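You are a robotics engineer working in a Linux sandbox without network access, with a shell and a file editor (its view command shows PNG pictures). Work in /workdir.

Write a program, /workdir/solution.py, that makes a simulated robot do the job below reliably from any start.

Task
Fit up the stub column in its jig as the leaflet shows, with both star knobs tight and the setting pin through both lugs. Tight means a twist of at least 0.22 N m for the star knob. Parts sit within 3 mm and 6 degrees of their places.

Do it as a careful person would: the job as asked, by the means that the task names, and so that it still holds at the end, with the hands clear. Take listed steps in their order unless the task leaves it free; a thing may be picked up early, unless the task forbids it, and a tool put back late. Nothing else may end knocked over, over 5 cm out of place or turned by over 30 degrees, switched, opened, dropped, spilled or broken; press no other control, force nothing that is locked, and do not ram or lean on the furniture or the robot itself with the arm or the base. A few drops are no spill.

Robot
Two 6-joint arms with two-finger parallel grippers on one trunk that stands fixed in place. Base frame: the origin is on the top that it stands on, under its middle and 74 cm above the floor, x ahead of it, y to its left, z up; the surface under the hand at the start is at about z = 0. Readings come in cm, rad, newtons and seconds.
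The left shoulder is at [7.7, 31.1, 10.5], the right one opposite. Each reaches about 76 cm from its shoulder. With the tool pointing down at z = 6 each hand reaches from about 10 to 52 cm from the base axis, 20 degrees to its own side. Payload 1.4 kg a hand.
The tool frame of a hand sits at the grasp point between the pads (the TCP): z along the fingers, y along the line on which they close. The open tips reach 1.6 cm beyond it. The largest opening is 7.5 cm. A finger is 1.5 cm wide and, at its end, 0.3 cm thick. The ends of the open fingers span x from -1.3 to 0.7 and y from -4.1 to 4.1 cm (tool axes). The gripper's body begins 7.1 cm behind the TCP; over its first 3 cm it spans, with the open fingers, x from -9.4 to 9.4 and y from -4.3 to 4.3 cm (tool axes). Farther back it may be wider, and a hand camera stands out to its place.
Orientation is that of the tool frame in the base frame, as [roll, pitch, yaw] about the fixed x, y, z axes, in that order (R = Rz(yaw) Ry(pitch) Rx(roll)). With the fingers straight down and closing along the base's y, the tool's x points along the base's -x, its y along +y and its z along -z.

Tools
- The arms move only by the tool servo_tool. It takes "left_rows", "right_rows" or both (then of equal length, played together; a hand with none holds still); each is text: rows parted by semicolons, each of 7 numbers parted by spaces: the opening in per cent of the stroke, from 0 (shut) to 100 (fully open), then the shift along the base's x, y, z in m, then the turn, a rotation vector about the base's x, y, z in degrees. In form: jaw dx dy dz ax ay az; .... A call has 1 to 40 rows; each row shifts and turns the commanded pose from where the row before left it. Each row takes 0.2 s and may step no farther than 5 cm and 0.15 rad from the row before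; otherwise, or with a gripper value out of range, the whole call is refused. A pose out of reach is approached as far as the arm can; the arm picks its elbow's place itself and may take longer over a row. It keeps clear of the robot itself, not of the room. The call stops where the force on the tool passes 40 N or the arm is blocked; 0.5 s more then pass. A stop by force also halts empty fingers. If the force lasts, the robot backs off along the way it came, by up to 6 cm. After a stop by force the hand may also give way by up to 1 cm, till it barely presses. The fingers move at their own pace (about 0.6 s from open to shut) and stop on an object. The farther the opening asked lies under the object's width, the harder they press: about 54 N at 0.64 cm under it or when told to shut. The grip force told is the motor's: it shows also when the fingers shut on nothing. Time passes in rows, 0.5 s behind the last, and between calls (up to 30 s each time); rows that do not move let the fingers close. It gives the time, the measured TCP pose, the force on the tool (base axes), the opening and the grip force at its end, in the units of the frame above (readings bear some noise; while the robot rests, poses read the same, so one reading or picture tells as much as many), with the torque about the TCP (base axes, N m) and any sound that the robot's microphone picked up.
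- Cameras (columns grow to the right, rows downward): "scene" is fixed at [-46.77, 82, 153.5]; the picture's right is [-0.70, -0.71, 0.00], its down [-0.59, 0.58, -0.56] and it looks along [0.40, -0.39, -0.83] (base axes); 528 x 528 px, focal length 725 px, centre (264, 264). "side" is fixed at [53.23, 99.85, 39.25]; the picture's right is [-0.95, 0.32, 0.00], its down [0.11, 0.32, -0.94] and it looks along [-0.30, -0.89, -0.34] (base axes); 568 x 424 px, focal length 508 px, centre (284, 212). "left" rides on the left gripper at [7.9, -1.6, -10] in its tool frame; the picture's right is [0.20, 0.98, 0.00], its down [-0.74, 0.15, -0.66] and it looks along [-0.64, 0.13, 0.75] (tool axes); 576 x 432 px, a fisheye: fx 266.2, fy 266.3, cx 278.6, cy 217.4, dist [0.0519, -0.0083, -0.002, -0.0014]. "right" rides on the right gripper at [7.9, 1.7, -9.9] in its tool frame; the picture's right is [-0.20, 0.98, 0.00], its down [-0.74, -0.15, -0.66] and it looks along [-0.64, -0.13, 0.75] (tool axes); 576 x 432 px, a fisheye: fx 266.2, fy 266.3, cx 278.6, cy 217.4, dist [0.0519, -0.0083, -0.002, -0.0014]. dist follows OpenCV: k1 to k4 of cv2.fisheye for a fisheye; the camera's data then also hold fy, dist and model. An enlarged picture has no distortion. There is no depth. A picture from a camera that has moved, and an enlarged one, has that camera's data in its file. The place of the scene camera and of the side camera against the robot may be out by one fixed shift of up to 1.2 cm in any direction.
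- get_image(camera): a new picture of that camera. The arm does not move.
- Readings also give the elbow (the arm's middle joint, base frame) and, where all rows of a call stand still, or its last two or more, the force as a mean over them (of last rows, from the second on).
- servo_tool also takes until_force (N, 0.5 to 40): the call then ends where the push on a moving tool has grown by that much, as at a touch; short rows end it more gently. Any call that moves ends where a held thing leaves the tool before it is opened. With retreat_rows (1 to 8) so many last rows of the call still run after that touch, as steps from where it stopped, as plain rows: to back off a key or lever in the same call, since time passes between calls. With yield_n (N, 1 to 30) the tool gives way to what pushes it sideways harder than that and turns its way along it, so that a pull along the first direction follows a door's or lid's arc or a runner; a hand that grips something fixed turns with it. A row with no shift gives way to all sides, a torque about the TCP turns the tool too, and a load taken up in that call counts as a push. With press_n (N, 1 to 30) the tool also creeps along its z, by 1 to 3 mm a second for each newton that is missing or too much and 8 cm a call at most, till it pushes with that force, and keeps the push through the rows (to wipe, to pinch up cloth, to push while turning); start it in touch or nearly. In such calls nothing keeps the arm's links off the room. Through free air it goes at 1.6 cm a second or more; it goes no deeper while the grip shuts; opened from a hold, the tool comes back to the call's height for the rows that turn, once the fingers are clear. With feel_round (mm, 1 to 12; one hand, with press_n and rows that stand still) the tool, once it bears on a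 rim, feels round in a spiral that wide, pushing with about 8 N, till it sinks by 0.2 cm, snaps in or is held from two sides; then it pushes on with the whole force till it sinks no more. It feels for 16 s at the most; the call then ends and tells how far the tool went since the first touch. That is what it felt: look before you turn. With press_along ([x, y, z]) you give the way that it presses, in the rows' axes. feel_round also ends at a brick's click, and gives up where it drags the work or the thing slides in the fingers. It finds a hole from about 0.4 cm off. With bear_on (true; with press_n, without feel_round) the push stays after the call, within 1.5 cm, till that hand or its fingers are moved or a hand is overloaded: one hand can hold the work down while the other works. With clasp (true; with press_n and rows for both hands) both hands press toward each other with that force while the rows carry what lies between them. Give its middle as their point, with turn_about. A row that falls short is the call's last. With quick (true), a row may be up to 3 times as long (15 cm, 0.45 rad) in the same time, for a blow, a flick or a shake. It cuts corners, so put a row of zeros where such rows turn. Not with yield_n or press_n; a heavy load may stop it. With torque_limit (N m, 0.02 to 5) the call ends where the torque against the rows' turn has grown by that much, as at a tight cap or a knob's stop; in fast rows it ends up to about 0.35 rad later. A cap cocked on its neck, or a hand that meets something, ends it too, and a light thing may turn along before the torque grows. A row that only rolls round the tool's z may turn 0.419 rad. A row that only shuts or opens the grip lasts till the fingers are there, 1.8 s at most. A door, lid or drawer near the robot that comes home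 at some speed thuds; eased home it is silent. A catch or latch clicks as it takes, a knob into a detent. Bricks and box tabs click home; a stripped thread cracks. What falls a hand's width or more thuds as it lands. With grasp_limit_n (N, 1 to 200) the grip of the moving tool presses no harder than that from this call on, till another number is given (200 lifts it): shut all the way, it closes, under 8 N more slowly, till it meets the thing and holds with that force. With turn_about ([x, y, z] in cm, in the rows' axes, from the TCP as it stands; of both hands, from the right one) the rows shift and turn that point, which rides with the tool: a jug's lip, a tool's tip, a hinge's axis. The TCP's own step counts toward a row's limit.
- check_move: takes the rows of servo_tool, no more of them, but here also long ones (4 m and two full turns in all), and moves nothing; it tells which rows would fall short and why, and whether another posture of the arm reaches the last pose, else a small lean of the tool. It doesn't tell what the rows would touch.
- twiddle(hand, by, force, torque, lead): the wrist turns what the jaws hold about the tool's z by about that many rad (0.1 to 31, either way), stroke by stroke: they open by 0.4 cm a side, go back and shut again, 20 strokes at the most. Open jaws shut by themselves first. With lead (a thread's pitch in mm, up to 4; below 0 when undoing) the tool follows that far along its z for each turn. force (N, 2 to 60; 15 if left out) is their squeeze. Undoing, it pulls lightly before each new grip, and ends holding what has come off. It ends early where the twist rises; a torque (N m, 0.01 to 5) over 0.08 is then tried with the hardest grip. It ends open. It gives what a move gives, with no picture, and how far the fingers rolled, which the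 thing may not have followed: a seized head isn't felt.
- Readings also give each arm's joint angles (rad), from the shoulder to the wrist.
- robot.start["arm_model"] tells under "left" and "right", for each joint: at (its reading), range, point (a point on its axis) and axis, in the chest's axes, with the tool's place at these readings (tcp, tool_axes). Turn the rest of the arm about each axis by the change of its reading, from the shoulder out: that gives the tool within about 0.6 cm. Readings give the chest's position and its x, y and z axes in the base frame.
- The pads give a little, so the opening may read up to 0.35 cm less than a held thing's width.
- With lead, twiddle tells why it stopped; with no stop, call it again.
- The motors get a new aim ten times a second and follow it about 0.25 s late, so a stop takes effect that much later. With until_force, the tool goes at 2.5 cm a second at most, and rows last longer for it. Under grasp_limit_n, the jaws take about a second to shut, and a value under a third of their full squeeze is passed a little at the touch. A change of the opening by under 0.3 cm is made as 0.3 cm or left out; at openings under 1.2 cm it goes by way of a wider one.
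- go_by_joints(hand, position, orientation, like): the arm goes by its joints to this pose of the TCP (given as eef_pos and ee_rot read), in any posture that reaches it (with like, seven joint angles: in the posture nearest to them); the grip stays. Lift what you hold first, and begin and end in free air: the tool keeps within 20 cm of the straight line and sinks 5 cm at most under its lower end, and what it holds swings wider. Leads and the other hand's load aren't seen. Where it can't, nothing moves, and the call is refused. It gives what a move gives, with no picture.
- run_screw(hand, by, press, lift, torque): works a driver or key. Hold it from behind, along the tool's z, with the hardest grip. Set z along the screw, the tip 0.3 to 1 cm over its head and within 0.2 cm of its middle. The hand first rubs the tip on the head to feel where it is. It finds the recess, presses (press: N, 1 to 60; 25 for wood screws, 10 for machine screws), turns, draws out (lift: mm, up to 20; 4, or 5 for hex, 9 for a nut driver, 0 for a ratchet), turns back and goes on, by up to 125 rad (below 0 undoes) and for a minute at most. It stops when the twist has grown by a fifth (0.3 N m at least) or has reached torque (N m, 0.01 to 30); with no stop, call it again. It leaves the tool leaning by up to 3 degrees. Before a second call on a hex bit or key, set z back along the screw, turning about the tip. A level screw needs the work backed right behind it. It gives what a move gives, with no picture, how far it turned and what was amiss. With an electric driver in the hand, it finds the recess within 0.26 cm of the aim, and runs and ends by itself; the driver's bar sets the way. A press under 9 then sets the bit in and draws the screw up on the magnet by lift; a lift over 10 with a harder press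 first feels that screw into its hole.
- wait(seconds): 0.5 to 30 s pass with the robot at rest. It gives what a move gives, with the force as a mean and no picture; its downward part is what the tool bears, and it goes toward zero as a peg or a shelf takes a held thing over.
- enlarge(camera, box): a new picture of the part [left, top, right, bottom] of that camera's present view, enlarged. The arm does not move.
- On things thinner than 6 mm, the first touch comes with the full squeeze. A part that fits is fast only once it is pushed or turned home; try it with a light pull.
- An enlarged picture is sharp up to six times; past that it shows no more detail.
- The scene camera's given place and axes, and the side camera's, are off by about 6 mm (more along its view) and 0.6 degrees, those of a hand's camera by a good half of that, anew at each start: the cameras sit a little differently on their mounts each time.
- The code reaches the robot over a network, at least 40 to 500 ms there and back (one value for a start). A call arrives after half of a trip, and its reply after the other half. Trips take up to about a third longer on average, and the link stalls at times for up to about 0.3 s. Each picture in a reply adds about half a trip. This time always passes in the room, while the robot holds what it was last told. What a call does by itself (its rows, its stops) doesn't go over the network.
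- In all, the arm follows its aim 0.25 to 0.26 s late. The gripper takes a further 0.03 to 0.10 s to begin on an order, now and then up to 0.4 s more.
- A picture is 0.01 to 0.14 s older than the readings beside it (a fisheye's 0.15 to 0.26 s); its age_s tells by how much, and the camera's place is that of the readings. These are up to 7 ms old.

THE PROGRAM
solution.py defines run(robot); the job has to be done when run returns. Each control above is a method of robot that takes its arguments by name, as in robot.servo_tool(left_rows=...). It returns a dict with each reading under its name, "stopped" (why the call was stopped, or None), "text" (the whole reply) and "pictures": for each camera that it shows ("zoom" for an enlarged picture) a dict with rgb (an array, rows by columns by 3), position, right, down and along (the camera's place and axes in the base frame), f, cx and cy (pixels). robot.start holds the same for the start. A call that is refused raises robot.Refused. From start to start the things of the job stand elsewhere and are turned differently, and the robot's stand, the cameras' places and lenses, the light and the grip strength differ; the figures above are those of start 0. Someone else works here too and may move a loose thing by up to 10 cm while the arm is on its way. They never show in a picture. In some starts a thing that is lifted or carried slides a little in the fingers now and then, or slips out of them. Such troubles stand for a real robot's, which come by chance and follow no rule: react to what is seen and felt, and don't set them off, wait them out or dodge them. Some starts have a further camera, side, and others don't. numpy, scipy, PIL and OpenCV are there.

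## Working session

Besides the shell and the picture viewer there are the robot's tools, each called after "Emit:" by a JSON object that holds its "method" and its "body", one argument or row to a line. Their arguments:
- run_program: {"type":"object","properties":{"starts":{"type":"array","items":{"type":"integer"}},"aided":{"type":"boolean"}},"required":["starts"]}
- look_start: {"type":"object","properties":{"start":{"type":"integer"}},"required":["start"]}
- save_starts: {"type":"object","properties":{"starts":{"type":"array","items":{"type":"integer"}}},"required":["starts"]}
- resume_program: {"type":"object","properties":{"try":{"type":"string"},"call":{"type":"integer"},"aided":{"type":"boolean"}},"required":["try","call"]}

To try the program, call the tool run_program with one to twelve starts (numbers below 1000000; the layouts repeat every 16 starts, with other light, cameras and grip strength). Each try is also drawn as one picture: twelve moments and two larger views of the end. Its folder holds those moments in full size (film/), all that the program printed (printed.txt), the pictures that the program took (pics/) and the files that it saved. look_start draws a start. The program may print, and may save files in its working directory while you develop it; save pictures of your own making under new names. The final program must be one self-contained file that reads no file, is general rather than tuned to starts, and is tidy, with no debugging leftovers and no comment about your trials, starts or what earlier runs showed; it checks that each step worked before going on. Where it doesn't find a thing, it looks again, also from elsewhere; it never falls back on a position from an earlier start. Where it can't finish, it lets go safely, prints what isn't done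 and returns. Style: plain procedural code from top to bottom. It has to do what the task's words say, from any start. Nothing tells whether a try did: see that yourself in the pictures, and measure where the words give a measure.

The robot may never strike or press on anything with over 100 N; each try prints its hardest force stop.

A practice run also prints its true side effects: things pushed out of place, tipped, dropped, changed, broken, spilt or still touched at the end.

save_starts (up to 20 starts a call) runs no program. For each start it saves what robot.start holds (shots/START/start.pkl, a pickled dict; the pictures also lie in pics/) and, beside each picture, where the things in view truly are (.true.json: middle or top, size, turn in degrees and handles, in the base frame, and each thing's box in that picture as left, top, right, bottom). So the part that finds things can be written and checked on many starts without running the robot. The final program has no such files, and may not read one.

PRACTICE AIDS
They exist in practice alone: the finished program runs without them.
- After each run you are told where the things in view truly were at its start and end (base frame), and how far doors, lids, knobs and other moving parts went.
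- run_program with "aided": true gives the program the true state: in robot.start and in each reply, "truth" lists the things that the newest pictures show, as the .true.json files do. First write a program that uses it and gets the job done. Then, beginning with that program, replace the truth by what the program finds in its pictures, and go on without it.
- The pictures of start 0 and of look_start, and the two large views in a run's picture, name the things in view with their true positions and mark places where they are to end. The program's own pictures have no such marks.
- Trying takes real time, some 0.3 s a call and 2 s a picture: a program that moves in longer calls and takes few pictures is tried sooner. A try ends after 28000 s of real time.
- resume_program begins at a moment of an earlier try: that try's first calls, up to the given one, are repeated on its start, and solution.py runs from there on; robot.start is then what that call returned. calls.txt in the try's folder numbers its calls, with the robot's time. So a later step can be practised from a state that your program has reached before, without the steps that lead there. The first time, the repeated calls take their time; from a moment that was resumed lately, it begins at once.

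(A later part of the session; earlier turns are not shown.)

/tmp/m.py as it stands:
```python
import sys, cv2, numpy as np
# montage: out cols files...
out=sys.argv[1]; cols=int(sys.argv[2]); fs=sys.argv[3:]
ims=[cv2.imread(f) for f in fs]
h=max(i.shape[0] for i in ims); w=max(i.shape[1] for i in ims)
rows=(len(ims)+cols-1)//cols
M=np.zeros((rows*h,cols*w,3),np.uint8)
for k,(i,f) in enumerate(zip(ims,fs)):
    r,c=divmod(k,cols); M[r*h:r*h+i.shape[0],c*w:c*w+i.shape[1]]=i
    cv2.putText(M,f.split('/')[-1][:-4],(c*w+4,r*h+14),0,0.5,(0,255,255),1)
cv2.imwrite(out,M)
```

```bash
cd /workdir; P=runs/002_start8/pics; python3 /tmp/m.py /tmp/m1.png 3 $P/00[1-9]_zoom.png;  python3 /tmp/m.py /tmp/m2.png 3 $P/01[0-5]_zoom.png
```

```text
(no output)
```

View /tmp/m1.png

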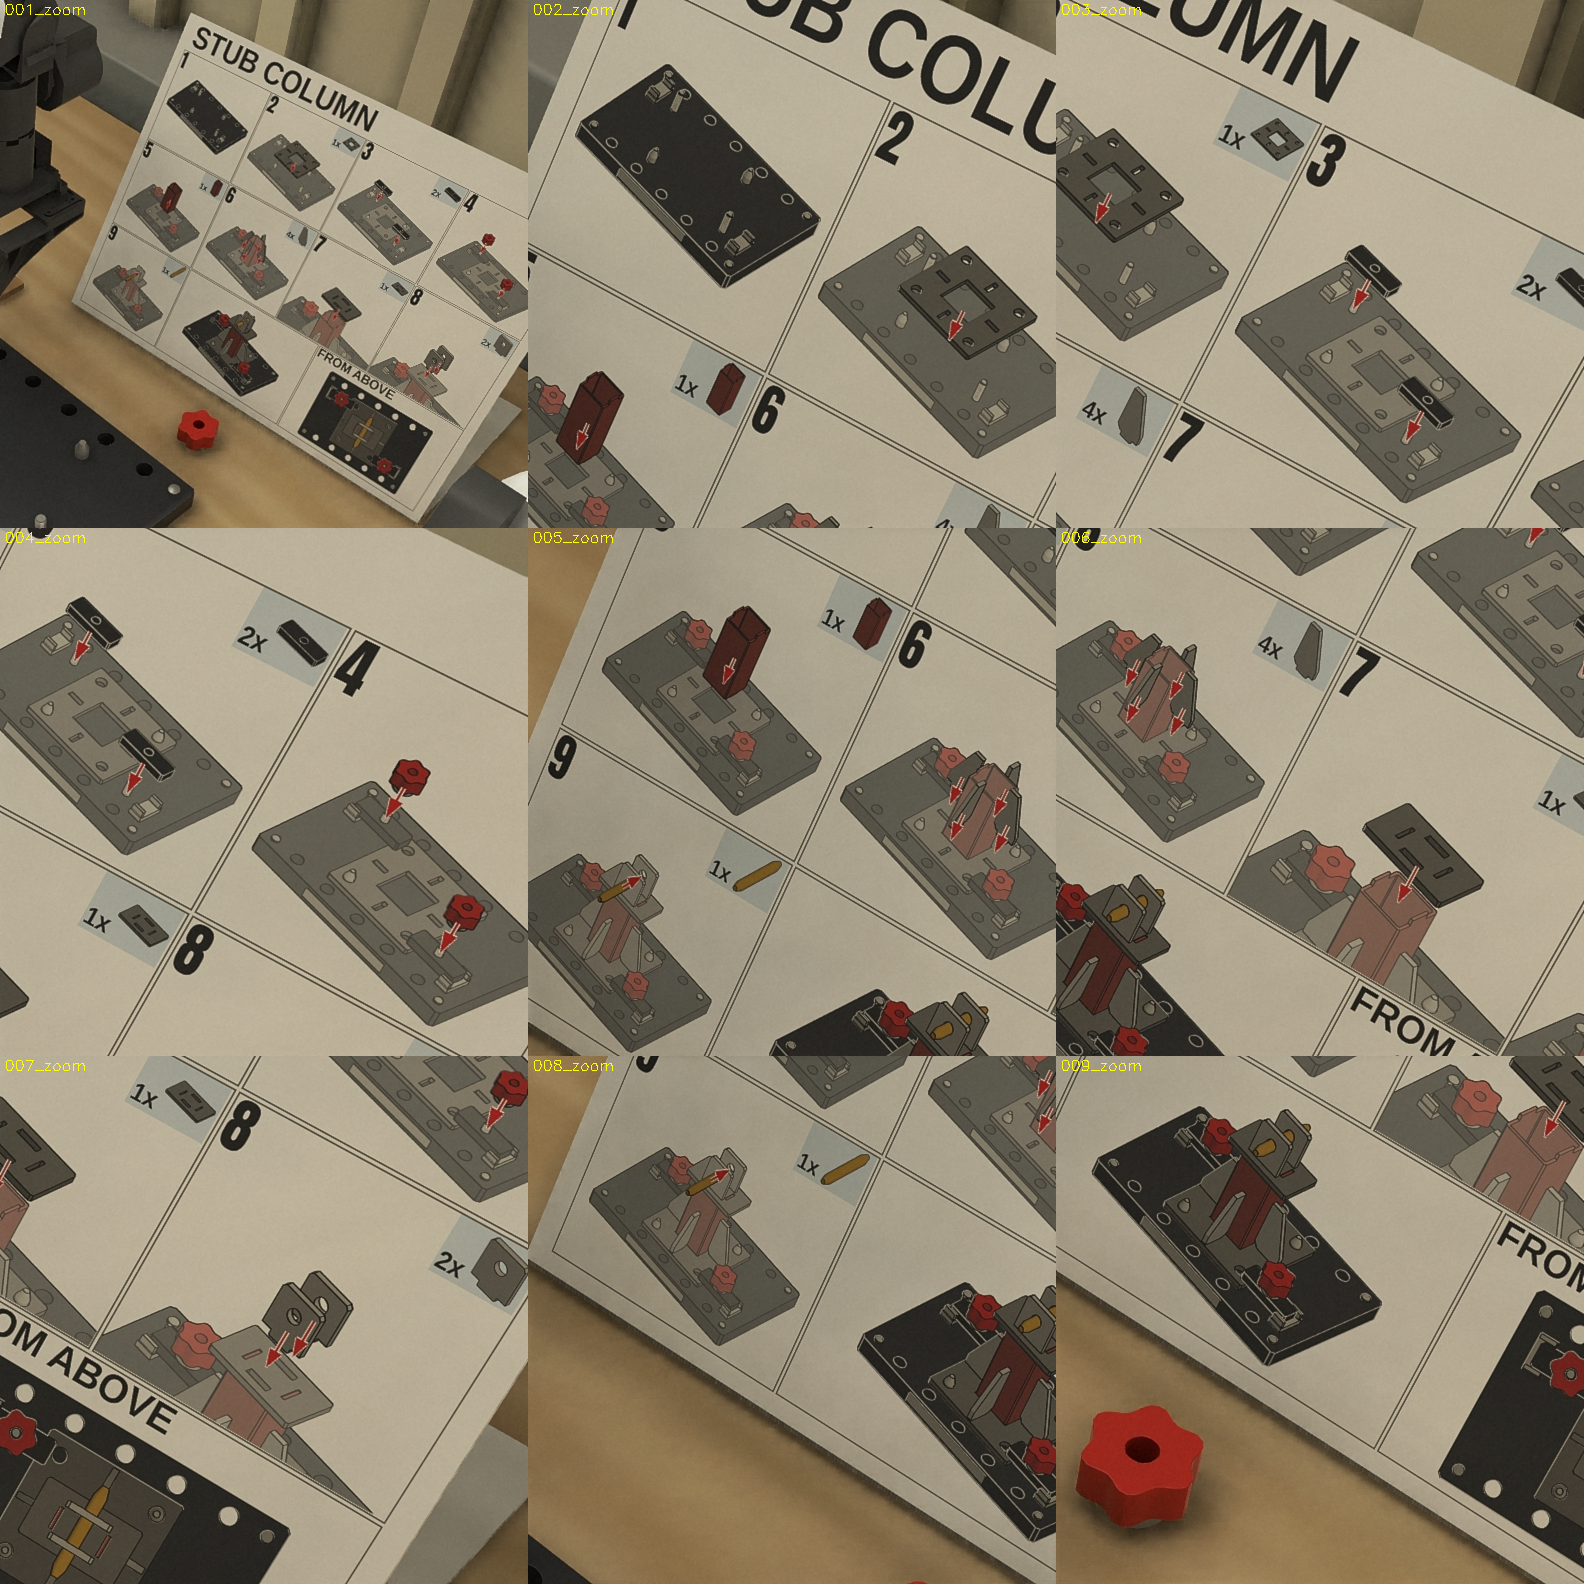

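View /tmp/m2.png

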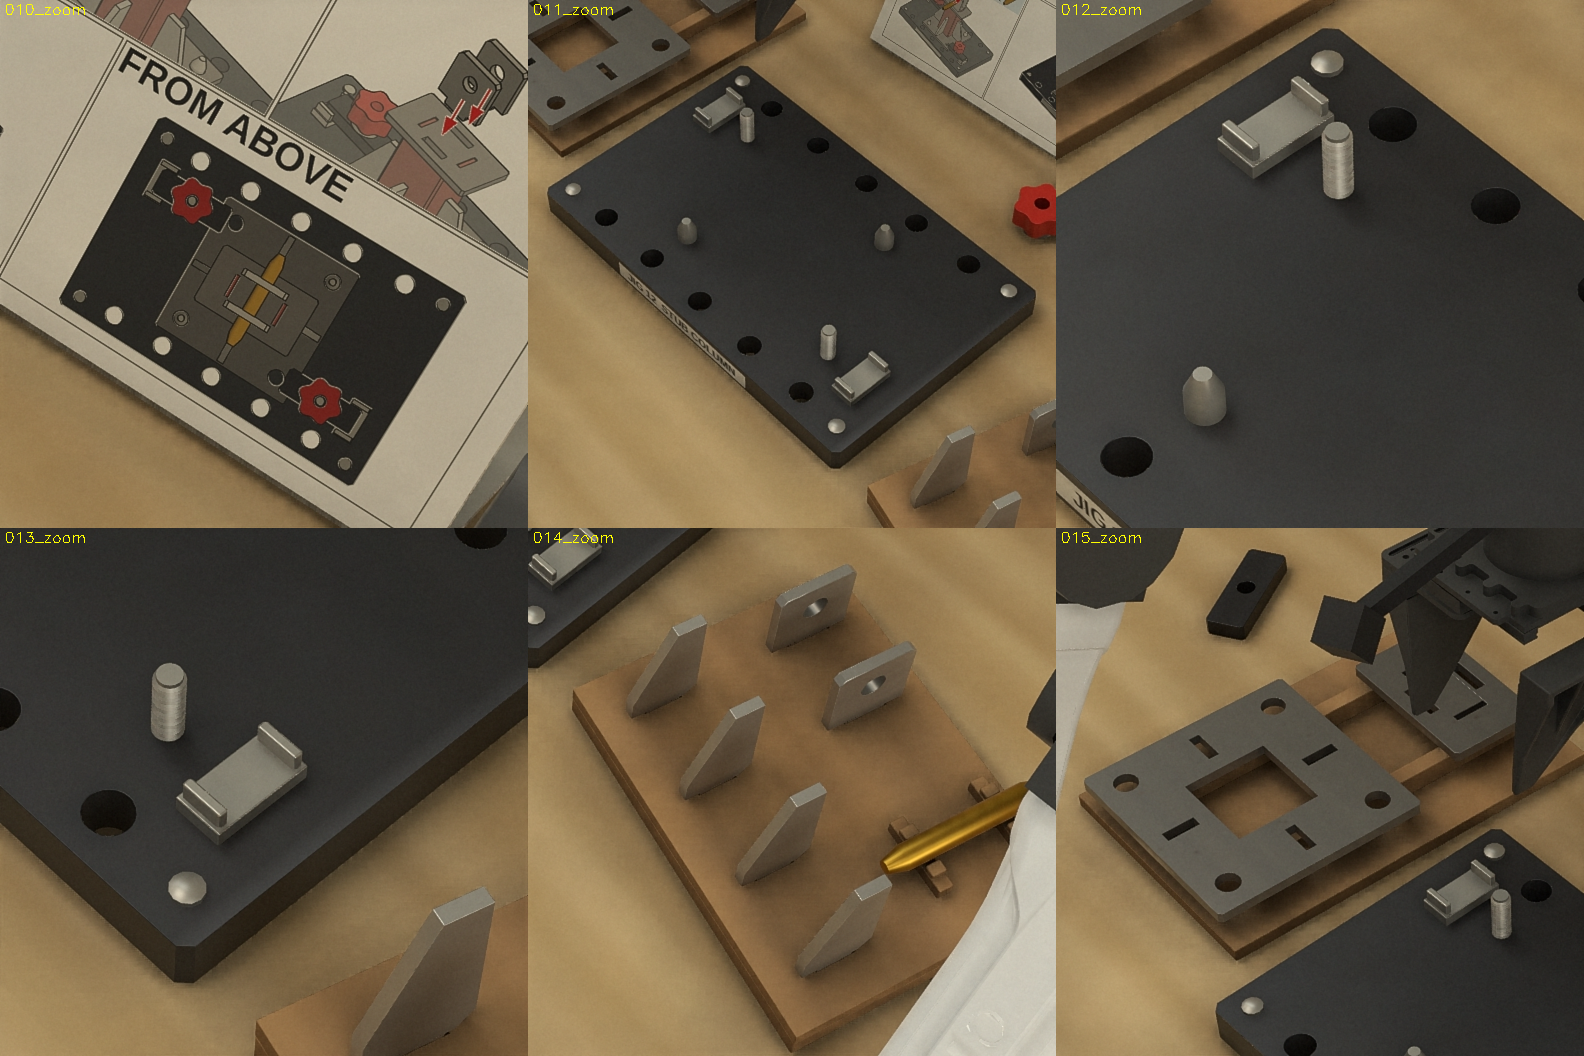

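```bash
cd /workdir; cat > solution.py <<'E'
import numpy as np, time, os, sys
from scipy.spatial.transform import Rotation as Rot
def show(tag,r,h='left'):
    print(tag, r['time'], r[h+'_eef_pos'], r[h+'_ee_rot'], r[h+'_wrist_force'], r[h+'_grip_width'], r[h+'_joint angles'], r['stopped'], list(r.get('pictures',{})))
def run(robot):
    print(os.getcwd(), os.listdir('.'), sys.version, os.cpu_count(), os.path.exists('/workdir/shots'))
    print([m for m in dir(robot) if not m.startswith('_')])
    show('s',robot.start)
    for i in range(3):
        r=robot.servo_tool(left_rows='100 0 0 0 0 0 0'); show('zero',r)
    print(r['text'])
    r=robot.servo_tool(left_rows=';'.join(['100 -0.01 -0.03 0.01 0 0 0']*5)); show('mv',r)
    r=robot.wait(seconds=1); show('wait',r)
    for i in range(8):
        r=robot.servo_tool(left_rows='100 0.001 0 0 0 0 0'); show('x+1',r)
    for i in range(12):
        r=robot.servo_tool(left_rows='100 -0.001 0 0 0 0 0'); show('x-1',r)
    for i in range(8):
        r=robot.servo_tool(left_rows='100 0 0.001 0 0 0 0'); show('y+1',r)
    for i in range(12):
        r=robot.servo_tool(left_rows='100 0 -0.001 0 0 0 0'); show('y-1',r)
    for i in range(8):
        r=robot.servo_tool(left_rows='100 0 0 -0.002 0 0 0'); show('z-2',r)
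    for i in range(12):
        r=robot.servo_tool(left_rows='100 0 0 0.002 0 0 0'); show('z+2',r)
    r=robot.get_image(camera='left'); print(r['text'], r.keys())
    r=robot.enlarge(camera='left',box=[144,20,432,236]); print(r['text'], {k:v for k,v in r['pictures']['zoom'].items() if k!='rgb'})
    r=robot.check_move(left_rows='100 0.4 0 0 0 0 0'); print(r)
E
```

```text
(no output)
```

Emit:
{"method": "run_program", "body": {
  "starts": [8]
}}

```text
start 8: the program ran to its end; ended at 60 s after 68 calls; force stops 0; side effects: none; picture: runs/003_start8/film.png
truly, at the start (base frame, cm): sole plate middle [33.1, 40.3, 2.3], turned -93.0 degrees; slotted head plate middle [46.1, 39.6, 2.3], turned -93.0 degrees; square post middle [13.9, 47.8, 5.3], turned -38.0 degrees; stiffener gusset middle [25.3, -6.2, 4.7], turned 165.0 degrees; stiffener gusset middle [24.0, -11.0, 4.7], turned 165.0 degrees; stiffener gusset middle [22.7, -15.8, 4.7], turned 165.0 degrees; stiffener gusset middle [21.4, -20.7, 4.7], turned 165.0 degrees; fork lug middle [33.4, -8.3, 3.9], turned 165.0 degrees; fork lug middle [32.1, -13.2, 3.9], turned 165.0 degrees; setting pin middle [30.1, -20.9, 3.4], turned -105.0 degrees; clamp strap middle [22.8, 62.2, 0.5], turned -65.0 degrees; clamp strap middle [44.5, 55.7, 0.5], turned 30.0 degrees; star knob middle [47.3, 5.1, 1.2], turned -92.0 degrees; star knob middle [55.1, -23.4, 1.2], turned -156.0 degrees; plate rest middle [38.4, 40.0, 1.0], turned -93.0 degrees; gusset holder middle [27.4, -14.5, 1.6], turned -105.0 degrees
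truly, at the end (base frame, cm): sole plate middle [33.1, 40.3, 2.3], turned -93.0 degrees; slotted head plate middle [46.1, 39.6, 2.3], turned -93.0 degrees; square post middle [13.9, 47.8, 5.3], turned -38.0 degrees; stiffener gusset middle [25.3, -6.2, 4.7], turned 165.0 degrees; stiffener gusset middle [24.0, -11.0, 4.7], turned 165.0 degrees; stiffener gusset middle [22.7, -15.8, 4.7], turned 165.0 degrees; stiffener gusset middle [21.4, -20.7, 4.7], turned 165.0 degrees; fork lug middle [33.4, -8.3, 3.9], turned 165.0 degrees; fork lug middle [32.1, -13.2, 3.9], turned 165.0 degrees; setting pin middle [30.1, -20.9, 3.4], turned -105.0 degrees; clamp strap middle [22.8, 62.2, 0.5], turned -65.0 degrees; clamp strap middle [44.5, 55.7, 0.5], turned 30.0 degrees; star knob middle [47.3, 5.1, 1.2], turned -92.0 degrees; star knob middle [55.1, -23.4, 1.2], turned -156.0 degrees; gusset holder middle [27.4, -14.5, 1.6], turned -105.0 degrees; stub column leaflet middle [62.6, 6.3, 13.3], turned -86.0 degrees
 7.49 [0.44, 0.379, 0.0, 1.326, 1.457, 1.559, 0.44] None []
z-2 48.7 [34.28, 14.3, 13.52] [-3.14, -0.028, -3.141] [2.8, -1.4, 1.8] 7.49 [0.442, 0.379, 0.0, 1.339, 1.45, 1.559, 0.442] None []
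z+2 49.6 [34.25, 14.33, 13.52] [-3.142, -0.03, -3.141] [0.1, 0.2, 0.5] 7.49 [0.442, 0.379, 0.0, 1.337, 1.452, 1.559, 0.442] None []
z+2 50.5 [34.3, 14.29, 13.72] [-3.14, -0.028, -3.141] [0.1, 0.4, -0.3] 7.49 [0.442, 0.379, 0.0, 1.33, 1.457, 1.559, 0.442] None []
z+2 51.4 [34.33, 14.36, 13.97] [-3.14, -0.026, 3.141] [-1.0, -0.2, 0.0] 7.49 [0.44, 0.379, 0.0, 1.319, 1.466, 1.559, 0.44] None []
z+2 52.4 [34.32, 14.32, 14.17] [-3.14, -0.025, -3.141] [-0.5, 0.4, -1.9] 7.49 [0.442, 0.379, 0.0, 1.311, 1.473, 1.559, 0.44] None []
z+2 53.2 [34.35, 14.3, 14.54] [-3.138, -0.021, -3.142] [-0.7, 0.8, -0.4] 7.49 [0.442, 0.379, 0.0, 1.297, 1.484, 1.559, 0.442] None []
z+2 54.1 [34.34, 14.3, 14.78] [-3.136, -0.021, -3.142] [-1.5, 0.3, -2.0] 7.49 [0.442, 0.379, 0.0, 1.286, 1.492, 1.559, 0.442] None []
z+2 55.0 [34.3, 14.35, 14.93] [-3.138, -0.021, -3.142] [-1.0, 1.5, -1.2] 7.49 [0.442, 0.379, 0.0, 1.281, 1.501, 1.559, 0.442] None []
z+2 56.0 [34.35, 14.34, 15.22] [-3.136, -0.019, -3.142] [-2.7, 1.2, -1.6] 7.49 [0.44, 0.38, 0.0, 1.265, 1.511, 1.559, 0.44] None []
z+2 56.9 [34.3, 14.34, 15.32] [-3.136, -0.021, -3.142] [-1.1, 1.2, -0.9] 7.49 [0.442, 0.38, 0.0, 1.262, 1.515, 1.559, 0.44] None []
z+2 57.8 [34.29, 14.27, 15.58] [-3.136, -0.019, -3.142] [-3.8, 3.6, -2.9] 7.49 [0.443, 0.382, 0.0, 1.248, 1.527, 1.559, 0.442] None []
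z+2 58.7 [34.31, 14.32, 15.71] [-3.136, -0.019, -3.142] [-2.0, 0.1, -1.4] 7.49 [0.442, 0.382, 0.0, 1.244, 1.531, 1.559, 0.442] None []
z+2 59.6 [34.33, 14.35, 15.72] [-3.136, -0.017, 3.142] [-0.9, 0.4, -1.5] 7.49 [0.442, 0.382, 0.0, 1.243, 1.531, 1.559, 0.442] None []
taken dict_keys(['stopped', 'text', 'taken', 'pictures'])
1.49 times; it has an f, cx and cy of its own {'position': array([26.6 , 12.76, 25.8 ]), 'right': array([-0.2034,  0.9791, -0.0016]), 'down': array([0.7503, 0.1569, 0.6423]), 'along': array([ 0.629 ,  0.1295, -0.7666]), 'f': 397.1, 'cx': 264.3, 'cy': 472.8, 'age_s': 0.198}
{'stopped': None, 'text': 'left hand would fall short: row 1 (row 1: joint 4 at its end (1 is at the shoulder); short by 40.1 cm and 0.0 rad; no clear posture reaches the last pose from here)', 'left hand would fall short': 'row 1 (row 1: joint 4 at its end (1 is at the shoulder); short by 40.1 cm and 0.0 rad; no clear posture reaches the last pose from here)', 'pictures': {}}
```

```bash
cd /workdir; cat runs/003*/printed.txt
```

```text
/workdir/runs/003_start8 ['.link', 'solution.py', 'printed.txt', 'pics'] 3.13.15 (main, Aug  5 2026, 12:25:43) [GCC 15.3.0] 2 True
['Refused', 'start']
s 0.0 [39.73, 29.66, 10.19] [-3.137, -0.023, 3.141] [0.2, 0.3, -0.2] 7.49 [0.007, 0.449, 0.0, 1.368, 1.347, 1.566, 0.007] None ['scene', 'right', 'left', 'side']
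zero 0.8 [39.73, 29.63, 10.18] [-3.137, -0.023, 3.141] [-0.3, -0.4, -0.4] 7.49 [0.007, 0.449, 0.0, 1.368, 1.347, 1.566, 0.007] None []
zero 1.8 [39.73, 29.63, 10.18] [-3.137, -0.023, 3.141] [1.3, -0.3, 0.5] 7.49 [0.007, 0.449, 0.0, 1.368, 1.347, 1.566, 0.007] None []
zero 2.7 [39.73, 29.63, 10.18] [-3.137, -0.023, 3.141] [0.3, -0.8, 0.8] 7.49 [0.007, 0.449, 0.0, 1.368, 1.347, 1.566, 0.007] None []
time: 2.7
left_eef_pos: [39.73, 29.63, 10.18]
left_ee_rot: [-3.137, -0.023, 3.141]
left_wrist_force: [0.3, -0.8, 0.8]
left_mean force: [0.34, -0.07, 0.02]
left_moment: [0.02, 0.01, 0.02]
left_grip_width: 7.49
left_gripper_force: 0.0
left_joint angles: [0.007, 0.449, 0.0, 1.368, 1.347, 1.566, 0.007]
left_elbow: [19.5, 29.89, 34.3]
right_eef_pos: [39.9, -29.67, 11.65]
right_ee_rot: [3.14, -0.031, 3.133]
right_wrist_force: [-0.4, 0.7, -0.4]
right_mean force: [0.19, 0.19, -0.03]
right_moment: [0.0, -0.02, -0.01]
right_grip_width: 7.49
right_gripper_force: 0.2
right_joint angles: [0.005, 0.466, 0.0, 1.288, 1.419, 1.567, 0.014]
right_elbow: [19.9, -29.91, 34.11]
left joints allow a turn about the tool's z of: [2.094, -2.094]
chest position: [-0.01, -0.01, 10.51]
chest axes: [[1.0, 0.0, 0.0], [0.0, 1.0, 0.0], [0.0, 0.0, 1.0]]
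mv 4.4 [34.82, 14.61, 15.39] [-3.136, -0.016, 3.14] [-4.3, 2.3, -2.5] 7.49 [0.428, 0.393, 0.0, 1.241, 1.52, 1.559, 0.426] None []
wait 6.1 [34.84, 14.63, 15.4] [-3.135, -0.016, 3.14] [-1.6, 1.0, -1.0] 7.49 [0.428, 0.393, 0.0, 1.241, 1.52, 1.559, 0.424] None []
x+1 7.0 [34.97, 14.62, 15.32] [-3.136, -0.018, 3.14] [3.6, -1.5, 1.4] 7.49 [0.426, 0.398, 0.0, 1.236, 1.522, 1.559, 0.424] None []
x+1 7.8 [34.94, 14.66, 15.32] [-3.136, -0.019, 3.14] [-1.7, 0.5, -1.0] 7.49 [0.426, 0.4, 0.0, 1.236, 1.524, 1.559, 0.424] None []
x+1 8.7 [35.05, 14.64, 15.31] [-3.138, -0.021, 3.142] [-4.8, 2.8, -3.5] 7.49 [0.426, 0.405, 0.0, 1.227, 1.527, 1.559, 0.424] None []
x+1 9.6 [35.15, 14.58, 15.29] [-3.136, -0.018, 3.141] [3.8, -0.7, 1.4] 7.49 [0.426, 0.407, 0.0, 1.225, 1.524, 1.559, 0.424] None []
x+1 10.5 [35.23, 14.61, 15.23] [-3.138, -0.019, 3.142] [-0.9, 0.8, -0.7] 7.49 [0.424, 0.41, 0.0, 1.222, 1.525, 1.559, 0.424] None []
x+1 11.4 [35.27, 14.61, 15.23] [-3.138, -0.021, 3.142] [-1.5, 0.6, -0.9] 7.49 [0.424, 0.414, 0.0, 1.22, 1.525, 1.559, 0.424] None []
x+1 12.2 [35.36, 14.57, 15.27] [-3.136, -0.019, 3.142] [-1.6, 1.0, -0.5] 7.49 [0.422, 0.417, 0.0, 1.213, 1.527, 1.559, 0.424] None []
x+1 13.1 [35.47, 14.58, 15.21] [-3.136, -0.019, -3.14] [-0.1, -0.9, -0.5] 7.49 [0.422, 0.421, 0.0, 1.21, 1.527, 1.559, 0.424] None []
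x-1 14.0 [35.41, 14.58, 15.13] [-3.138, -0.023, -3.14] [-4.1, 2.3, -1.9] 7.49 [0.422, 0.421, 0.0, 1.213, 1.527, 1.559, 0.424] None []
x-1 14.9 [35.32, 14.52, 15.09] [-3.138, -0.025, -3.142] [-2.3, 0.6, -1.6] 7.49 [0.424, 0.421, 0.0, 1.215, 1.527, 1.559, 0.424] None []
x-1 15.8 [35.26, 14.51, 15.0] [-3.14, -0.026, 3.14] [5.3, -2.6, 2.4] 7.49 [0.426, 0.419, 0.0, 1.22, 1.525, 1.559, 0.424] None []
x-1 16.7 [35.17, 14.65, 15.01] [3.142, -0.028, 3.141] [1.5, -1.2, 0.9] 7.49 [0.424, 0.415, 0.0, 1.227, 1.525, 1.559, 0.424] None []
x-1 17.6 [35.04, 14.69, 15.09] [3.142, -0.028, 3.141] [1.4, -1.1, 1.7] 7.49 [0.424, 0.41, 0.0, 1.23, 1.525, 1.559, 0.424] None []
x-1 18.5 [34.93, 14.68, 15.07] [3.142, -0.028, 3.141] [2.1, -0.6, 0.1] 7.49 [0.426, 0.405, 0.0, 1.239, 1.524, 1.559, 0.424] None []
x-1 19.4 [34.8, 14.68, 15.05] [3.142, -0.028, 3.14] [2.9, -1.6, 0.7] 7.49 [0.428, 0.4, 0.0, 1.246, 1.52, 1.559, 0.426] None []
x-1 20.2 [34.78, 14.7, 15.01] [3.142, -0.028, 3.14] [1.1, -0.9, 1.3] 7.49 [0.426, 0.4, 0.0, 1.25, 1.518, 1.559, 0.424] None []
x-1 21.1 [34.78, 14.71, 15.01] [3.142, -0.03, 3.14] [1.6, -0.5, 1.1] 7.49 [0.426, 0.4, 0.0, 1.25, 1.52, 1.559, 0.424] None []
x-1 22.0 [34.59, 14.76, 15.01] [3.142, -0.028, 3.14] [4.4, -2.0, 2.3] 7.49 [0.428, 0.391, 0.0, 1.262, 1.515, 1.559, 0.426] None []
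x-1 22.9 [34.54, 14.72, 15.08] [-3.14, -0.028, 3.14] [1.6, -1.4, 0.6] 7.49 [0.429, 0.389, 0.0, 1.262, 1.517, 1.559, 0.428] None []
x-1 23.8 [34.38, 14.74, 15.06] [-3.14, -0.028, 3.141] [6.5, -1.7, 3.7] 7.49 [0.431, 0.38, 0.0, 1.272, 1.513, 1.559, 0.429] None []
y+1 24.7 [34.33, 14.82, 15.05] [3.142, -0.03, 3.141] [1.4, -0.9, 0.9] 7.49 [0.428, 0.38, 0.0, 1.276, 1.513, 1.559, 0.428] None []
y+1 25.6 [34.27, 14.91, 15.05] [3.142, -0.028, -3.14] [1.4, -0.3, 1.0] 7.49 [0.428, 0.375, 0.0, 1.281, 1.51, 1.559, 0.428] None []
y+1 26.4 [34.29, 14.96, 15.05] [3.142, -0.03, -3.14] [1.9, -0.4, -0.4] 7.49 [0.426, 0.375, 0.0, 1.281, 1.511, 1.559, 0.428] None []
y+1 27.3 [34.29, 14.95, 15.05] [3.142, -0.028, -3.14] [1.5, -0.8, 1.1] 7.49 [0.426, 0.375, 0.0, 1.281, 1.511, 1.559, 0.428] None []
y+1 28.2 [34.25, 15.04, 15.06] [3.142, -0.028, -3.14] [0.4, -0.6, 1.1] 7.49 [0.424, 0.372, 0.0, 1.285, 1.51, 1.559, 0.426] None []
y+1 29.2 [34.27, 15.09, 15.06] [3.142, -0.028, -3.14] [-1.7, -0.9, 0.2] 7.49 [0.422, 0.372, 0.0, 1.285, 1.51, 1.559, 0.424] None []
y+1 30.1 [34.33, 15.27, 15.05] [3.142, -0.03, -3.14] [-1.0, 0.0, -1.4] 7.49 [0.417, 0.372, 0.0, 1.286, 1.51, 1.559, 0.419] None []
y+1 30.9 [34.38, 15.42, 15.07] [-3.14, -0.028, -3.14] [0.9, -0.6, 0.6] 7.49 [0.412, 0.37, 0.0, 1.288, 1.51, 1.559, 0.415] None []
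y-1 31.9 [34.36, 15.39, 15.07] [3.142, -0.028, -3.14] [1.3, -0.6, 0.7] 7.49 [0.414, 0.37, 0.0, 1.288, 1.51, 1.559, 0.415] None []
y-1 32.8 [34.27, 15.3, 15.05] [3.142, -0.03, 3.141] [0.4, 0.0, -0.2] 7.49 [0.417, 0.37, 0.0, 1.29, 1.51, 1.559, 0.415] None []
y-1 33.6 [34.27, 15.29, 15.05] [3.142, -0.03, 3.141] [0.7, 0.3, 0.4] 7.49 [0.417, 0.37, 0.0, 1.29, 1.51, 1.559, 0.415] None []
y-1 34.5 [34.25, 15.22, 15.11] [-3.14, -0.028, 3.14] [-2.1, 1.9, -2.5] 7.49 [0.421, 0.37, 0.0, 1.286, 1.511, 1.559, 0.419] None []
y-1 35.4 [34.27, 15.14, 15.1] [-3.14, -0.026, 3.14] [-2.3, 1.4, -2.2] 7.49 [0.421, 0.37, 0.0, 1.286, 1.508, 1.559, 0.421] None []
y-1 36.3 [34.29, 15.06, 15.1] [-3.14, -0.026, 3.14] [-0.6, 1.3, -0.9] 7.49 [0.422, 0.37, 0.0, 1.286, 1.508, 1.559, 0.421] None []
y-1 37.2 [34.34, 14.94, 15.17] [-3.138, -0.023, 3.14] [3.5, -2.2, 2.0] 7.49 [0.426, 0.372, 0.0, 1.281, 1.508, 1.559, 0.424] None []
y-1 38.0 [34.35, 14.82, 15.16] [-3.138, -0.021, 3.14] [-0.8, 1.2, -2.1] 7.49 [0.429, 0.374, 0.0, 1.278, 1.508, 1.559, 0.428] None []
y-1 38.9 [34.37, 14.67, 15.22] [-3.136, -0.021, 3.14] [-1.2, 1.0, -0.4] 7.49 [0.431, 0.375, 0.0, 1.272, 1.51, 1.559, 0.431] None []
y-1 39.8 [34.32, 14.63, 15.21] [-3.138, -0.021, 3.14] [-1.0, 1.2, -1.3] 7.49 [0.435, 0.375, 0.0, 1.272, 1.51, 1.559, 0.433] None []
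y-1 40.7 [34.36, 14.46, 15.24] [-3.136, -0.019, 3.142] [-0.7, 1.4, -0.5] 7.49 [0.436, 0.379, 0.0, 1.267, 1.511, 1.559, 0.436] None []
y-1 41.6 [34.32, 14.38, 15.26] [-3.136, -0.019, 3.142] [-0.5, 0.2, -1.4] 7.49 [0.44, 0.379, 0.0, 1.267, 1.511, 1.559, 0.438] None []
z-2 42.5 [34.37, 14.37, 15.25] [-3.136, -0.018, -3.142] [0.7, 1.6, 0.6] 7.49 [0.44, 0.379, 0.0, 1.267, 1.51, 1.559, 0.438] None []
z-2 43.4 [34.33, 14.41, 14.93] [-3.138, -0.022, 3.142] [-0.1, -1.3, 1.3] 7.49 [0.438, 0.379, 0.0, 1.279, 1.501, 1.559, 0.438] None []
z-2 44.3 [34.37, 14.35, 14.76] [-3.138, -0.021, 3.141] [0.7, 0.0, 0.4] 7.49 [0.44, 0.379, 0.0, 1.286, 1.492, 1.559, 0.438] None []
z-2 45.2 [34.39, 14.38, 14.47] [-3.138, -0.023, -3.14] [1.1, -0.5, 2.7] 7.49 [0.438, 0.379, 0.0, 1.299, 1.484, 1.559, 0.44] None []
z-2 46.1 [34.29, 14.36, 14.16] [-3.14, -0.026, -3.141] [0.9, -0.7, -0.1] 7.49 [0.44, 0.379, 0.0, 1.311, 1.475, 1.559, 0.44] None []
z-2 47.0 [34.37, 14.34, 14.01] [-3.138, -0.025, 3.141] [5.2, -2.4, 1.8] 7.49 [0.44, 0.379, 0.0, 1.318, 1.466, 1.559, 0.44] None []
z-2 47.8 [34.39, 14.32, 13.81] [-3.14, -0.025, 3.141] [5.4, -3.4, 2.4] 7.49 [0.44, 0.379, 0.0, 1.326, 1.457, 1.559, 0.44] None []
z-2 48.7 [34.28, 14.3, 13.52] [-3.14, -0.028, -3.141] [2.8, -1.4, 1.8] 7.49 [0.442, 0.379, 0.0, 1.339, 1.45, 1.559, 0.442] None []
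z+2 49.6 [34.25, 14.33, 13.52] [-3.142, -0.03, -3.141] [0.1, 0.2, 0.5] 7.49 [0.442, 0.379, 0.0, 1.337, 1.452, 1.559, 0.442] None []
z+2 50.5 [34.3, 14.29, 13.72] [-3.14, -0.028, -3.141] [0.1, 0.4, -0.3] 7.49 [0.442, 0.379, 0.0, 1.33, 1.457, 1.559, 0.442] None []
z+2 51.4 [34.33, 14.36, 13.97] [-3.14, -0.026, 3.141] [-1.0, -0.2, 0.0] 7.49 [0.44, 0.379, 0.0, 1.319, 1.466, 1.559, 0.44] None []
z+2 52.4 [34.32, 14.32, 14.17] [-3.14, -0.025, -3.141] [-0.5, 0.4, -1.9] 7.49 [0.442, 0.379, 0.0, 1.311, 1.473, 1.559, 0.44] None []
z+2 53.2 [34.35, 14.3, 14.54] [-3.138, -0.021, -3.142] [-0.7, 0.8, -0.4] 7.49 [0.442, 0.379, 0.0, 1.297, 1.484, 1.559, 0.442] None []
z+2 54.1 [34.34, 14.3, 14.78] [-3.136, -0.021, -3.142] [-1.5, 0.3, -2.0] 7.49 [0.442, 0.379, 0.0, 1.286, 1.492, 1.559, 0.442] None []
z+2 55.0 [34.3, 14.35, 14.93] [-3.138, -0.021, -3.142] [-1.0, 1.5, -1.2] 7.49 [0.442, 0.379, 0.0, 1.281, 1.501, 1.559, 0.442] None []
z+2 56.0 [34.35, 14.34, 15.22] [-3.136, -0.019, -3.142] [-2.7, 1.2, -1.6] 7.49 [0.44, 0.38, 0.0, 1.265, 1.511, 1.559, 0.44] None []
z+2 56.9 [34.3, 14.34, 15.32] [-3.136, -0.021, -3.142] [-1.1, 1.2, -0.9] 7.49 [0.442, 0.38, 0.0, 1.262, 1.515, 1.559, 0.44] None []
z+2 57.8 [34.29, 14.27, 15.58] [-3.136, -0.019, -3.142] [-3.8, 3.6, -2.9] 7.49 [0.443, 0.382, 0.0, 1.248, 1.527, 1.559, 0.442] None []
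z+2 58.7 [34.31, 14.32, 15.71] [-3.136, -0.019, -3.142] [-2.0, 0.1, -1.4] 7.49 [0.442, 0.382, 0.0, 1.244, 1.531, 1.559, 0.442] None []
z+2 59.6 [34.33, 14.35, 15.72] [-3.136, -0.017, 3.142] [-0.9, 0.4, -1.5] 7.49 [0.442, 0.382, 0.0, 1.243, 1.531, 1.559, 0.442] None []
taken dict_keys(['stopped', 'text', 'taken', 'pictures'])
1.49 times; it has an f, cx and cy of its own {'position': array([26.6 , 12.76, 25.8 ]), 'right': array([-0.2034,  0.9791, -0.0016]), 'down': array([0.7503, 0.1569, 0.6423]), 'along': array([ 0.629 ,  0.1295, -0.7666]), 'f': 397.1, 'cx': 264.3, 'cy': 472.8, 'age_s': 0.198}
{'stopped': None, 'text': 'left hand would fall short: row 1 (row 1: joint 4 at its end (1 is at the shoulder); short by 40.1 cm and 0.0 rad; no clear posture reaches the last pose from here)', 'left hand would fall short': 'row 1 (row 1: joint 4 at its end (1 is at the shoulder); short by 40.1 cm and 0.0 rad; no clear posture reaches the last pose from here)', 'pictures': {}}
```

```bash
cd /workdir; ls runs/003*/pics; python3 /tmp/m.py /tmp/m1.png 2 runs/003*/pics/06*.png runs/003*/pics/00[1-9]*.png 2>/dev/null || python3 /tmp/m.py /tmp/m1.png 2 $(ls runs/003*/pics/*.png | grep -v 000_)
```

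```text
000_left.json
000_left.png
000_right.json
000_right.png
000_scene.json
000_scene.png
000_side.json
000_side.png
077_left.json
077_left.png
078_zoom.json
078_zoom.png
```

View /tmp/m1.png

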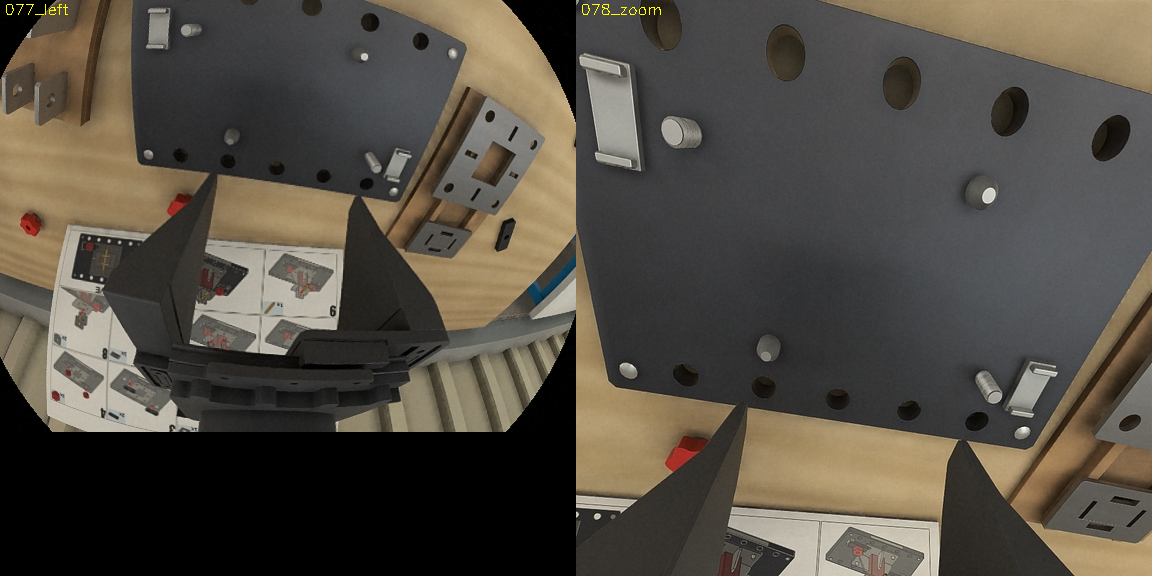

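```bash
mkdir -p /workdir/dev; cd /workdir/dev; cp /tmp/m.py m.py; cat > base.py <<'E'
import numpy as np, cv2, json, pickle, glob, os
from scipy.spatial.transform import Rotation as Rot
R0=np.diag([-1.,1.,-1.])
def T(p=(0,0,0),R=None):
    M=np.eye(4); M[:3,3]=p
    if R is not None: M[:3,:3]=R
    return M
def rz(d): return Rot.from_euler('z',d,degrees=True).as_matrix()
def ry(d): return Rot.from_euler('y',d,degrees=True).as_matrix()
def rx(d): return Rot.from_euler('x',d,degrees=True).as_matrix()
def inv(M): return T(-M[:3,:3].T@M[:3,3],M[:3,:3].T)
def app(M,P): return np.asarray(P,float)@M[:3,:3].T+M[:3,3]
def tool(r,h): return T(r[h+'_eef_pos'],Rot.from_euler('xyz',r[h+'_ee_rot']).as_matrix())
def down(p,yaw=0,tilt=0,roll=0): return T(p,rz(yaw)@ry(tilt)@rx(roll)@R0)
def campose(p):
    R=np.array([p['right'],p['down'],p['along']],float).T
    u,s,vt=np.linalg.svd(R); return T(p['position'],u@vt)
def proj(p,Pc):
    Pc=np.asarray(Pc,float)
    if 'dist' in p:
        r=np.hypot(Pc[...,0],Pc[...,1])+1e-12; th=np.arctan2(r,Pc[...,2]); k=p['dist']; t2=th*th
        s=th*(1+t2*(k[0]+t2*(k[1]+t2*(k[2]+t2*k[3]))))/r
        return np.stack([p['cx']+p['f']*s*Pc[...,0],p['cy']+p['fy']*s*Pc[...,1]],-1)
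    return np.stack([p['cx']+p['f']*Pc[...,0]/Pc[...,2],p['cy']+p['f']*Pc[...,1]/Pc[...,2]],-1)
def rays(p,uv):
    uv=np.asarray(uv,float); x=(uv[...,0]-p['cx'])/p['f']; y=(uv[...,1]-p['cy'])/p.get('fy',p['f'])
    if 'dist' in p:
        rd=np.hypot(x,y)+1e-12; th=rd.copy(); k=p['dist']
        for _ in range(8):
            t2=th*th; th=rd/(1+t2*(k[0]+t2*(k[1]+t2*(k[2]+t2*k[3]))))
        return np.stack([x/rd*np.sin(th),y/rd*np.sin(th),np.cos(th)],-1)
    d=np.stack([x,y,np.ones_like(x)],-1); return d/np.linalg.norm(d,axis=-1,keepdims=True)
def onplane(p,uv,z,C=None):
    C=campose(p) if C is None else C
    d=rays(p,uv)@C[:3,:3].T; return C[:3,3]+d*((z-C[2,3])/d[...,2])[...,None]
def load(f):
    f=f[:-4] if f.endswith('.png') else f
    p=json.load(open(f+'.json')); p['rgb']=cv2.imread(f+'.png')[:,:,::-1].copy(); return p
def rows_to(A,B,jaw,step=4.0,ang=0.13):
    d=B[:3,3]-A[:3,3]; w=Rot.from_matrix(B[:3,:3]@A[:3,:3].T).as_rotvec()
    n=int(max(1,np.ceil(np.linalg.norm(d)/step),np.ceil(np.linalg.norm(w)/ang)))
    return [f"{jaw:.1f} "+' '.join(f'{v:.5f}' for v in d/n/100)+' '+' '.join(f'{v:.3f}' for v in np.degrees(w/n))]*n
S={}
def go(robot,h,B,jaw=100,step=3.0,**kw):
    rows=rows_to(tool(S['r'],h),B,jaw,step)+[f'{jaw} 0 0 0 0 0 0']
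    for i in range(0,len(rows),40):
        S['r']=robot.servo_tool(**{h+'_rows':';'.join(rows[i:i+40])},**kw)
    return S['r']
def zoom_at(robot,h,pic,P,rad,C=None):
    """enlarge round base point P, radius rad cm"""
    C=campose(pic) if C is None else C
    c=app(inv(C),P); uv=proj(pic,c); r=pic['f']*rad/np.linalg.norm(c)
    H,W=pic['rgb'].shape[:2]
    box=[int(max(0,uv[0]-r)),int(max(0,uv[1]-r)),int(min(W,uv[0]+r)),int(min(H,uv[1]+r))]
    return robot.enlarge(camera=h,box=box)['pictures']['zoom']
E
python3 - <<'E'
from base import *
p=load('../runs/002_start8/pics/011_zoom')
for n,uv in dict(b1=(742-528,80),b2=(573-528,189),b3=(836-528,425),b4=(1008-528,290)).items(): print(n,onplane(p,uv,2.0).round(2))
for n,uv in dict(d1=(687-528,237),d2=(884-528,244),s1=(747-528,138),s2=(828-528,355)).items(): print(n,onplane(p,uv,2.0).round(2))
for n,uv in dict(top=(836-528,455)).items(): print(n,onplane(p,uv,2.0).round(2),onplane(p,(836-528,468),0).round(2))
E
```

```text
b1 [39.72 29.11  2.  ]
b2 [23.46 28.91  2.  ]
b3 [23.67  1.53  2.  ]
b4 [39.88  1.66  2.  ]
d1 [26.65 19.98  2.  ]
d2 [36.44 10.26  2.  ]
s1 [36.03 24.31  2.  ]
s2 [27.05  5.91  2.  ]
top [22.12 -0.12  2.  ] [22.34  0.04  0.  ]
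```

```bash
cd /workdir; cat > solution.py <<'E'
import sys; sys.path.insert(0,'/workdir/dev')
from base import *
CAM={'left':np.array([7.9,-1.6,-10]),'right':np.array([7.9,1.7,-9.9])}
BASE={'left':np.array([6,30.]),'right':np.array([6,-30.])}
def view(robot,h,P,rel,tilt,dist,zooms,zmin=9,off=22):
    P=np.array(P,float); d=P[:2]-BASE[h]; yaw=np.degrees(np.arctan2(d[1],d[0]))+rel
    R=down((0,0,0),yaw,tilt)[:3,:3]
    v=np.array([-np.sin(np.radians(off)),0,np.cos(np.radians(off))])
    while True:
        t=P-R@(v*dist+CAM[h])
        if t[2]>=zmin: break
        dist+=0.5
    cur=tool(S['r'],h)
    if np.linalg.norm(cur[:2,3]-t[:2])>12:
        up=cur.copy(); up[2,3]=max(up[2,3],16); go(robot,h,up); go(robot,h,T([t[0],t[1],max(16,t[2])],R))
    r=go(robot,h,T(t,R))
    pic=robot.get_image(camera=h)['pictures'][h]
    for Q,rad in zooms:
        try: zoom_at(robot,h,pic,Q,rad)
        except Exception as e: print('zoom',e)
def run(robot):
    S['r']=robot.start
    J=np.array([31.7,15.3,2])
    for rel,tilt in((0,10),(70,0),(-50,0),(30,-25)):
        view(robot,'left',J,rel,tilt,26,[(J,14),(J+[4.5,10.5,1],4),(J+[-5,5,1],3)])
    P=np.array([33.1,40.3,2.3]);Q=np.array([46.1,39.6,2.3])
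    for rel,tilt in((0,10),(70,0),(-70,0),(30,-25)):
        view(robot,'left',(P+Q)/2-[2,0,0],rel,tilt,22,[(P,8),(Q,5.5)],zmin=8)
    P=np.array([44.5,55.7,.5])
    for rel,tilt in((0,10),(-70,-15)):
        view(robot,'left',P,rel,tilt,16,[(P,4)],zmin=5)
    P=np.array([13.9,47.8,8])
    for rel,tilt in((0,10),(-70,-15),(60,-15)):
        view(robot,'left',P,rel,tilt,18,[(P,6)],zmin=15)
    go(robot,'left',down([30,35,18]))
    H=np.array([27.4,-14.5,3]);G=np.array([25.3,-6.2,4.7]);L=np.array([33.4,-8.3,3.9]);N=np.array([30.1,-20.9,3.4])
    for rel,tilt in((0,10),(70,0),(-70,0),(50,-30),(-100,-25)):
        view(robot,'right',H,rel,tilt,22,[(H,12),(G,4),(L,4),(N,5)],zmin=12)
    P=np.array([47.3,5.1,1.2])
    for rel,tilt in((0,10),(0,-20)):
        view(robot,'right',P-[2,2,0],rel,tilt,16,[(P,3)],zmin=8)
E
```

```text
(no output)
```

Emit:
{"method": "run_program", "body": {
  "starts": [8],
  "aided": true
}}

```text
start 8: the program ran to its end; ended at 100 s after 102 calls; force stops 0; side effects: none; picture: runs/004_start8/film.png
truly, at the start (base frame, cm): sole plate middle [33.1, 40.3, 2.3], turned -93.0 degrees; slotted head plate middle [46.1, 39.6, 2.3], turned -93.0 degrees; square post middle [13.9, 47.8, 5.3], turned -38.0 degrees; stiffener gusset middle [25.3, -6.2, 4.7], turned 165.0 degrees; stiffener gusset middle [24.0, -11.0, 4.7], turned 165.0 degrees; stiffener gusset middle [22.7, -15.8, 4.7], turned 165.0 degrees; stiffener gusset middle [21.4, -20.7, 4.7], turned 165.0 degrees; fork lug middle [33.4, -8.3, 3.9], turned 165.0 degrees; fork lug middle [32.1, -13.2, 3.9], turned 165.0 degrees; setting pin middle [30.1, -20.9, 3.4], turned -105.0 degrees; clamp strap middle [22.8, 62.2, 0.5], turned -65.0 degrees;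 clamp strap middle [44.5, 55.7, 0.5], turned 30.0 degrees; star knob middle [47.3, 5.1, 1.2], turned -92.0 degrees; star knob middle [55.1, -23.4, 1.2], turned -156.0 degrees; plate rest middle [38.4, 40.0, 1.0], turned -93.0 degrees; gusset holder middle [27.4, -14.5, 1.6], turned -105.0 degrees
truly, at the end (base frame, cm): sole plate middle [33.1, 40.3, 2.3], turned -93.0 degrees; slotted head plate middle [46.1, 39.6, 2.3], turned -93.0 degrees; square post middle [13.9, 47.8, 5.3], turned -38.0 degrees; stiffener gusset middle [25.3, -6.2, 4.7], turned 165.0 degrees; stiffener gusset middle [24.0, -11.0, 4.7], turned 165.0 degrees; stiffener gusset middle [22.7, -15.8, 4.7], turned 165.0 degrees; stiffener gusset middle [21.4, -20.7, 4.7], turned 165.0 degrees; fork lug middle [33.4, -8.3, 3.9], turned 165.0 degrees; fork lug middle [32.1, -13.2, 3.9], turned 165.0 degrees; setting pin middle [30.1, -20.9, 3.4], turned -105.0 degrees; clamp strap middle [22.8, 62.2, 0.5], turned -65.0 degrees; clamp strap middle [44.5, 55.7, 0.5], turned 30.0 degrees; star knob middle [47.3, 5.1, 1.2], turned -92.0 degrees; star knob middle [55.1, -23.4, 1.2], turned -156.0 degrees; stub column leaflet middle [62.6, 6.3, 13.3], turned -86.0 degrees; plate rest middle [38.4, 40.0, 1.0], turned -93.0 degrees
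```

```bash
cd /workdir; ls runs/004*/pics/*.png | xargs -n1 basename | tr '\n' ' '
```

```text
000_left.png 000_right.png 000_scene.png 000_side.png 004_left.png 005_zoom.png 006_zoom.png 007_zoom.png 012_left.png 013_zoom.png 014_zoom.png 015_zoom.png 018_left.png 019_zoom.png 020_zoom.png 021_zoom.png 023_left.png 024_zoom.png 025_zoom.png 027_zoom.png 031_left.png 032_zoom.png 034_zoom.png 036_left.png 037_zoom.png 038_zoom.png 041_left.png 042_zoom.png 043_zoom.png 045_left.png 046_zoom.png 047_zoom.png 052_left.png 053_zoom.png 056_left.png 057_zoom.png 062_left.png 063_zoom.png 065_left.png 066_zoom.png 069_left.png 070_zoom.png 076_right.png 077_zoom.png 078_zoom.png 079_zoom.png 080_zoom.png 083_right.png 084_zoom.png 085_zoom.png 086_zoom.png 087_zoom.png 090_right.png 091_zoom.png 092_zoom.png 093_zoom.png 094_zoom.png 097_right.png 098_zoom.png 099_zoom.png 100_zoom.png 101_zoom.png 104_right.png 105_zoom.png 106_zoom.png 107_zoom.png 108_zoom.png 113_right.png 114_zoom.png 116_right.png 117_zoom.png 
```

```bash
cd /workdir; P=runs/004_start8/pics; python3 /tmp/m.py /tmp/m1.png 3 $P/{005,013,024,032,034,047,053,063,066}_zoom.png; python3 /tmp/m.py /tmp/m2.png 3 $P/{077,084,098,099,100,101,106,108,117}_zoom.png
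```

```text
(no output)
```

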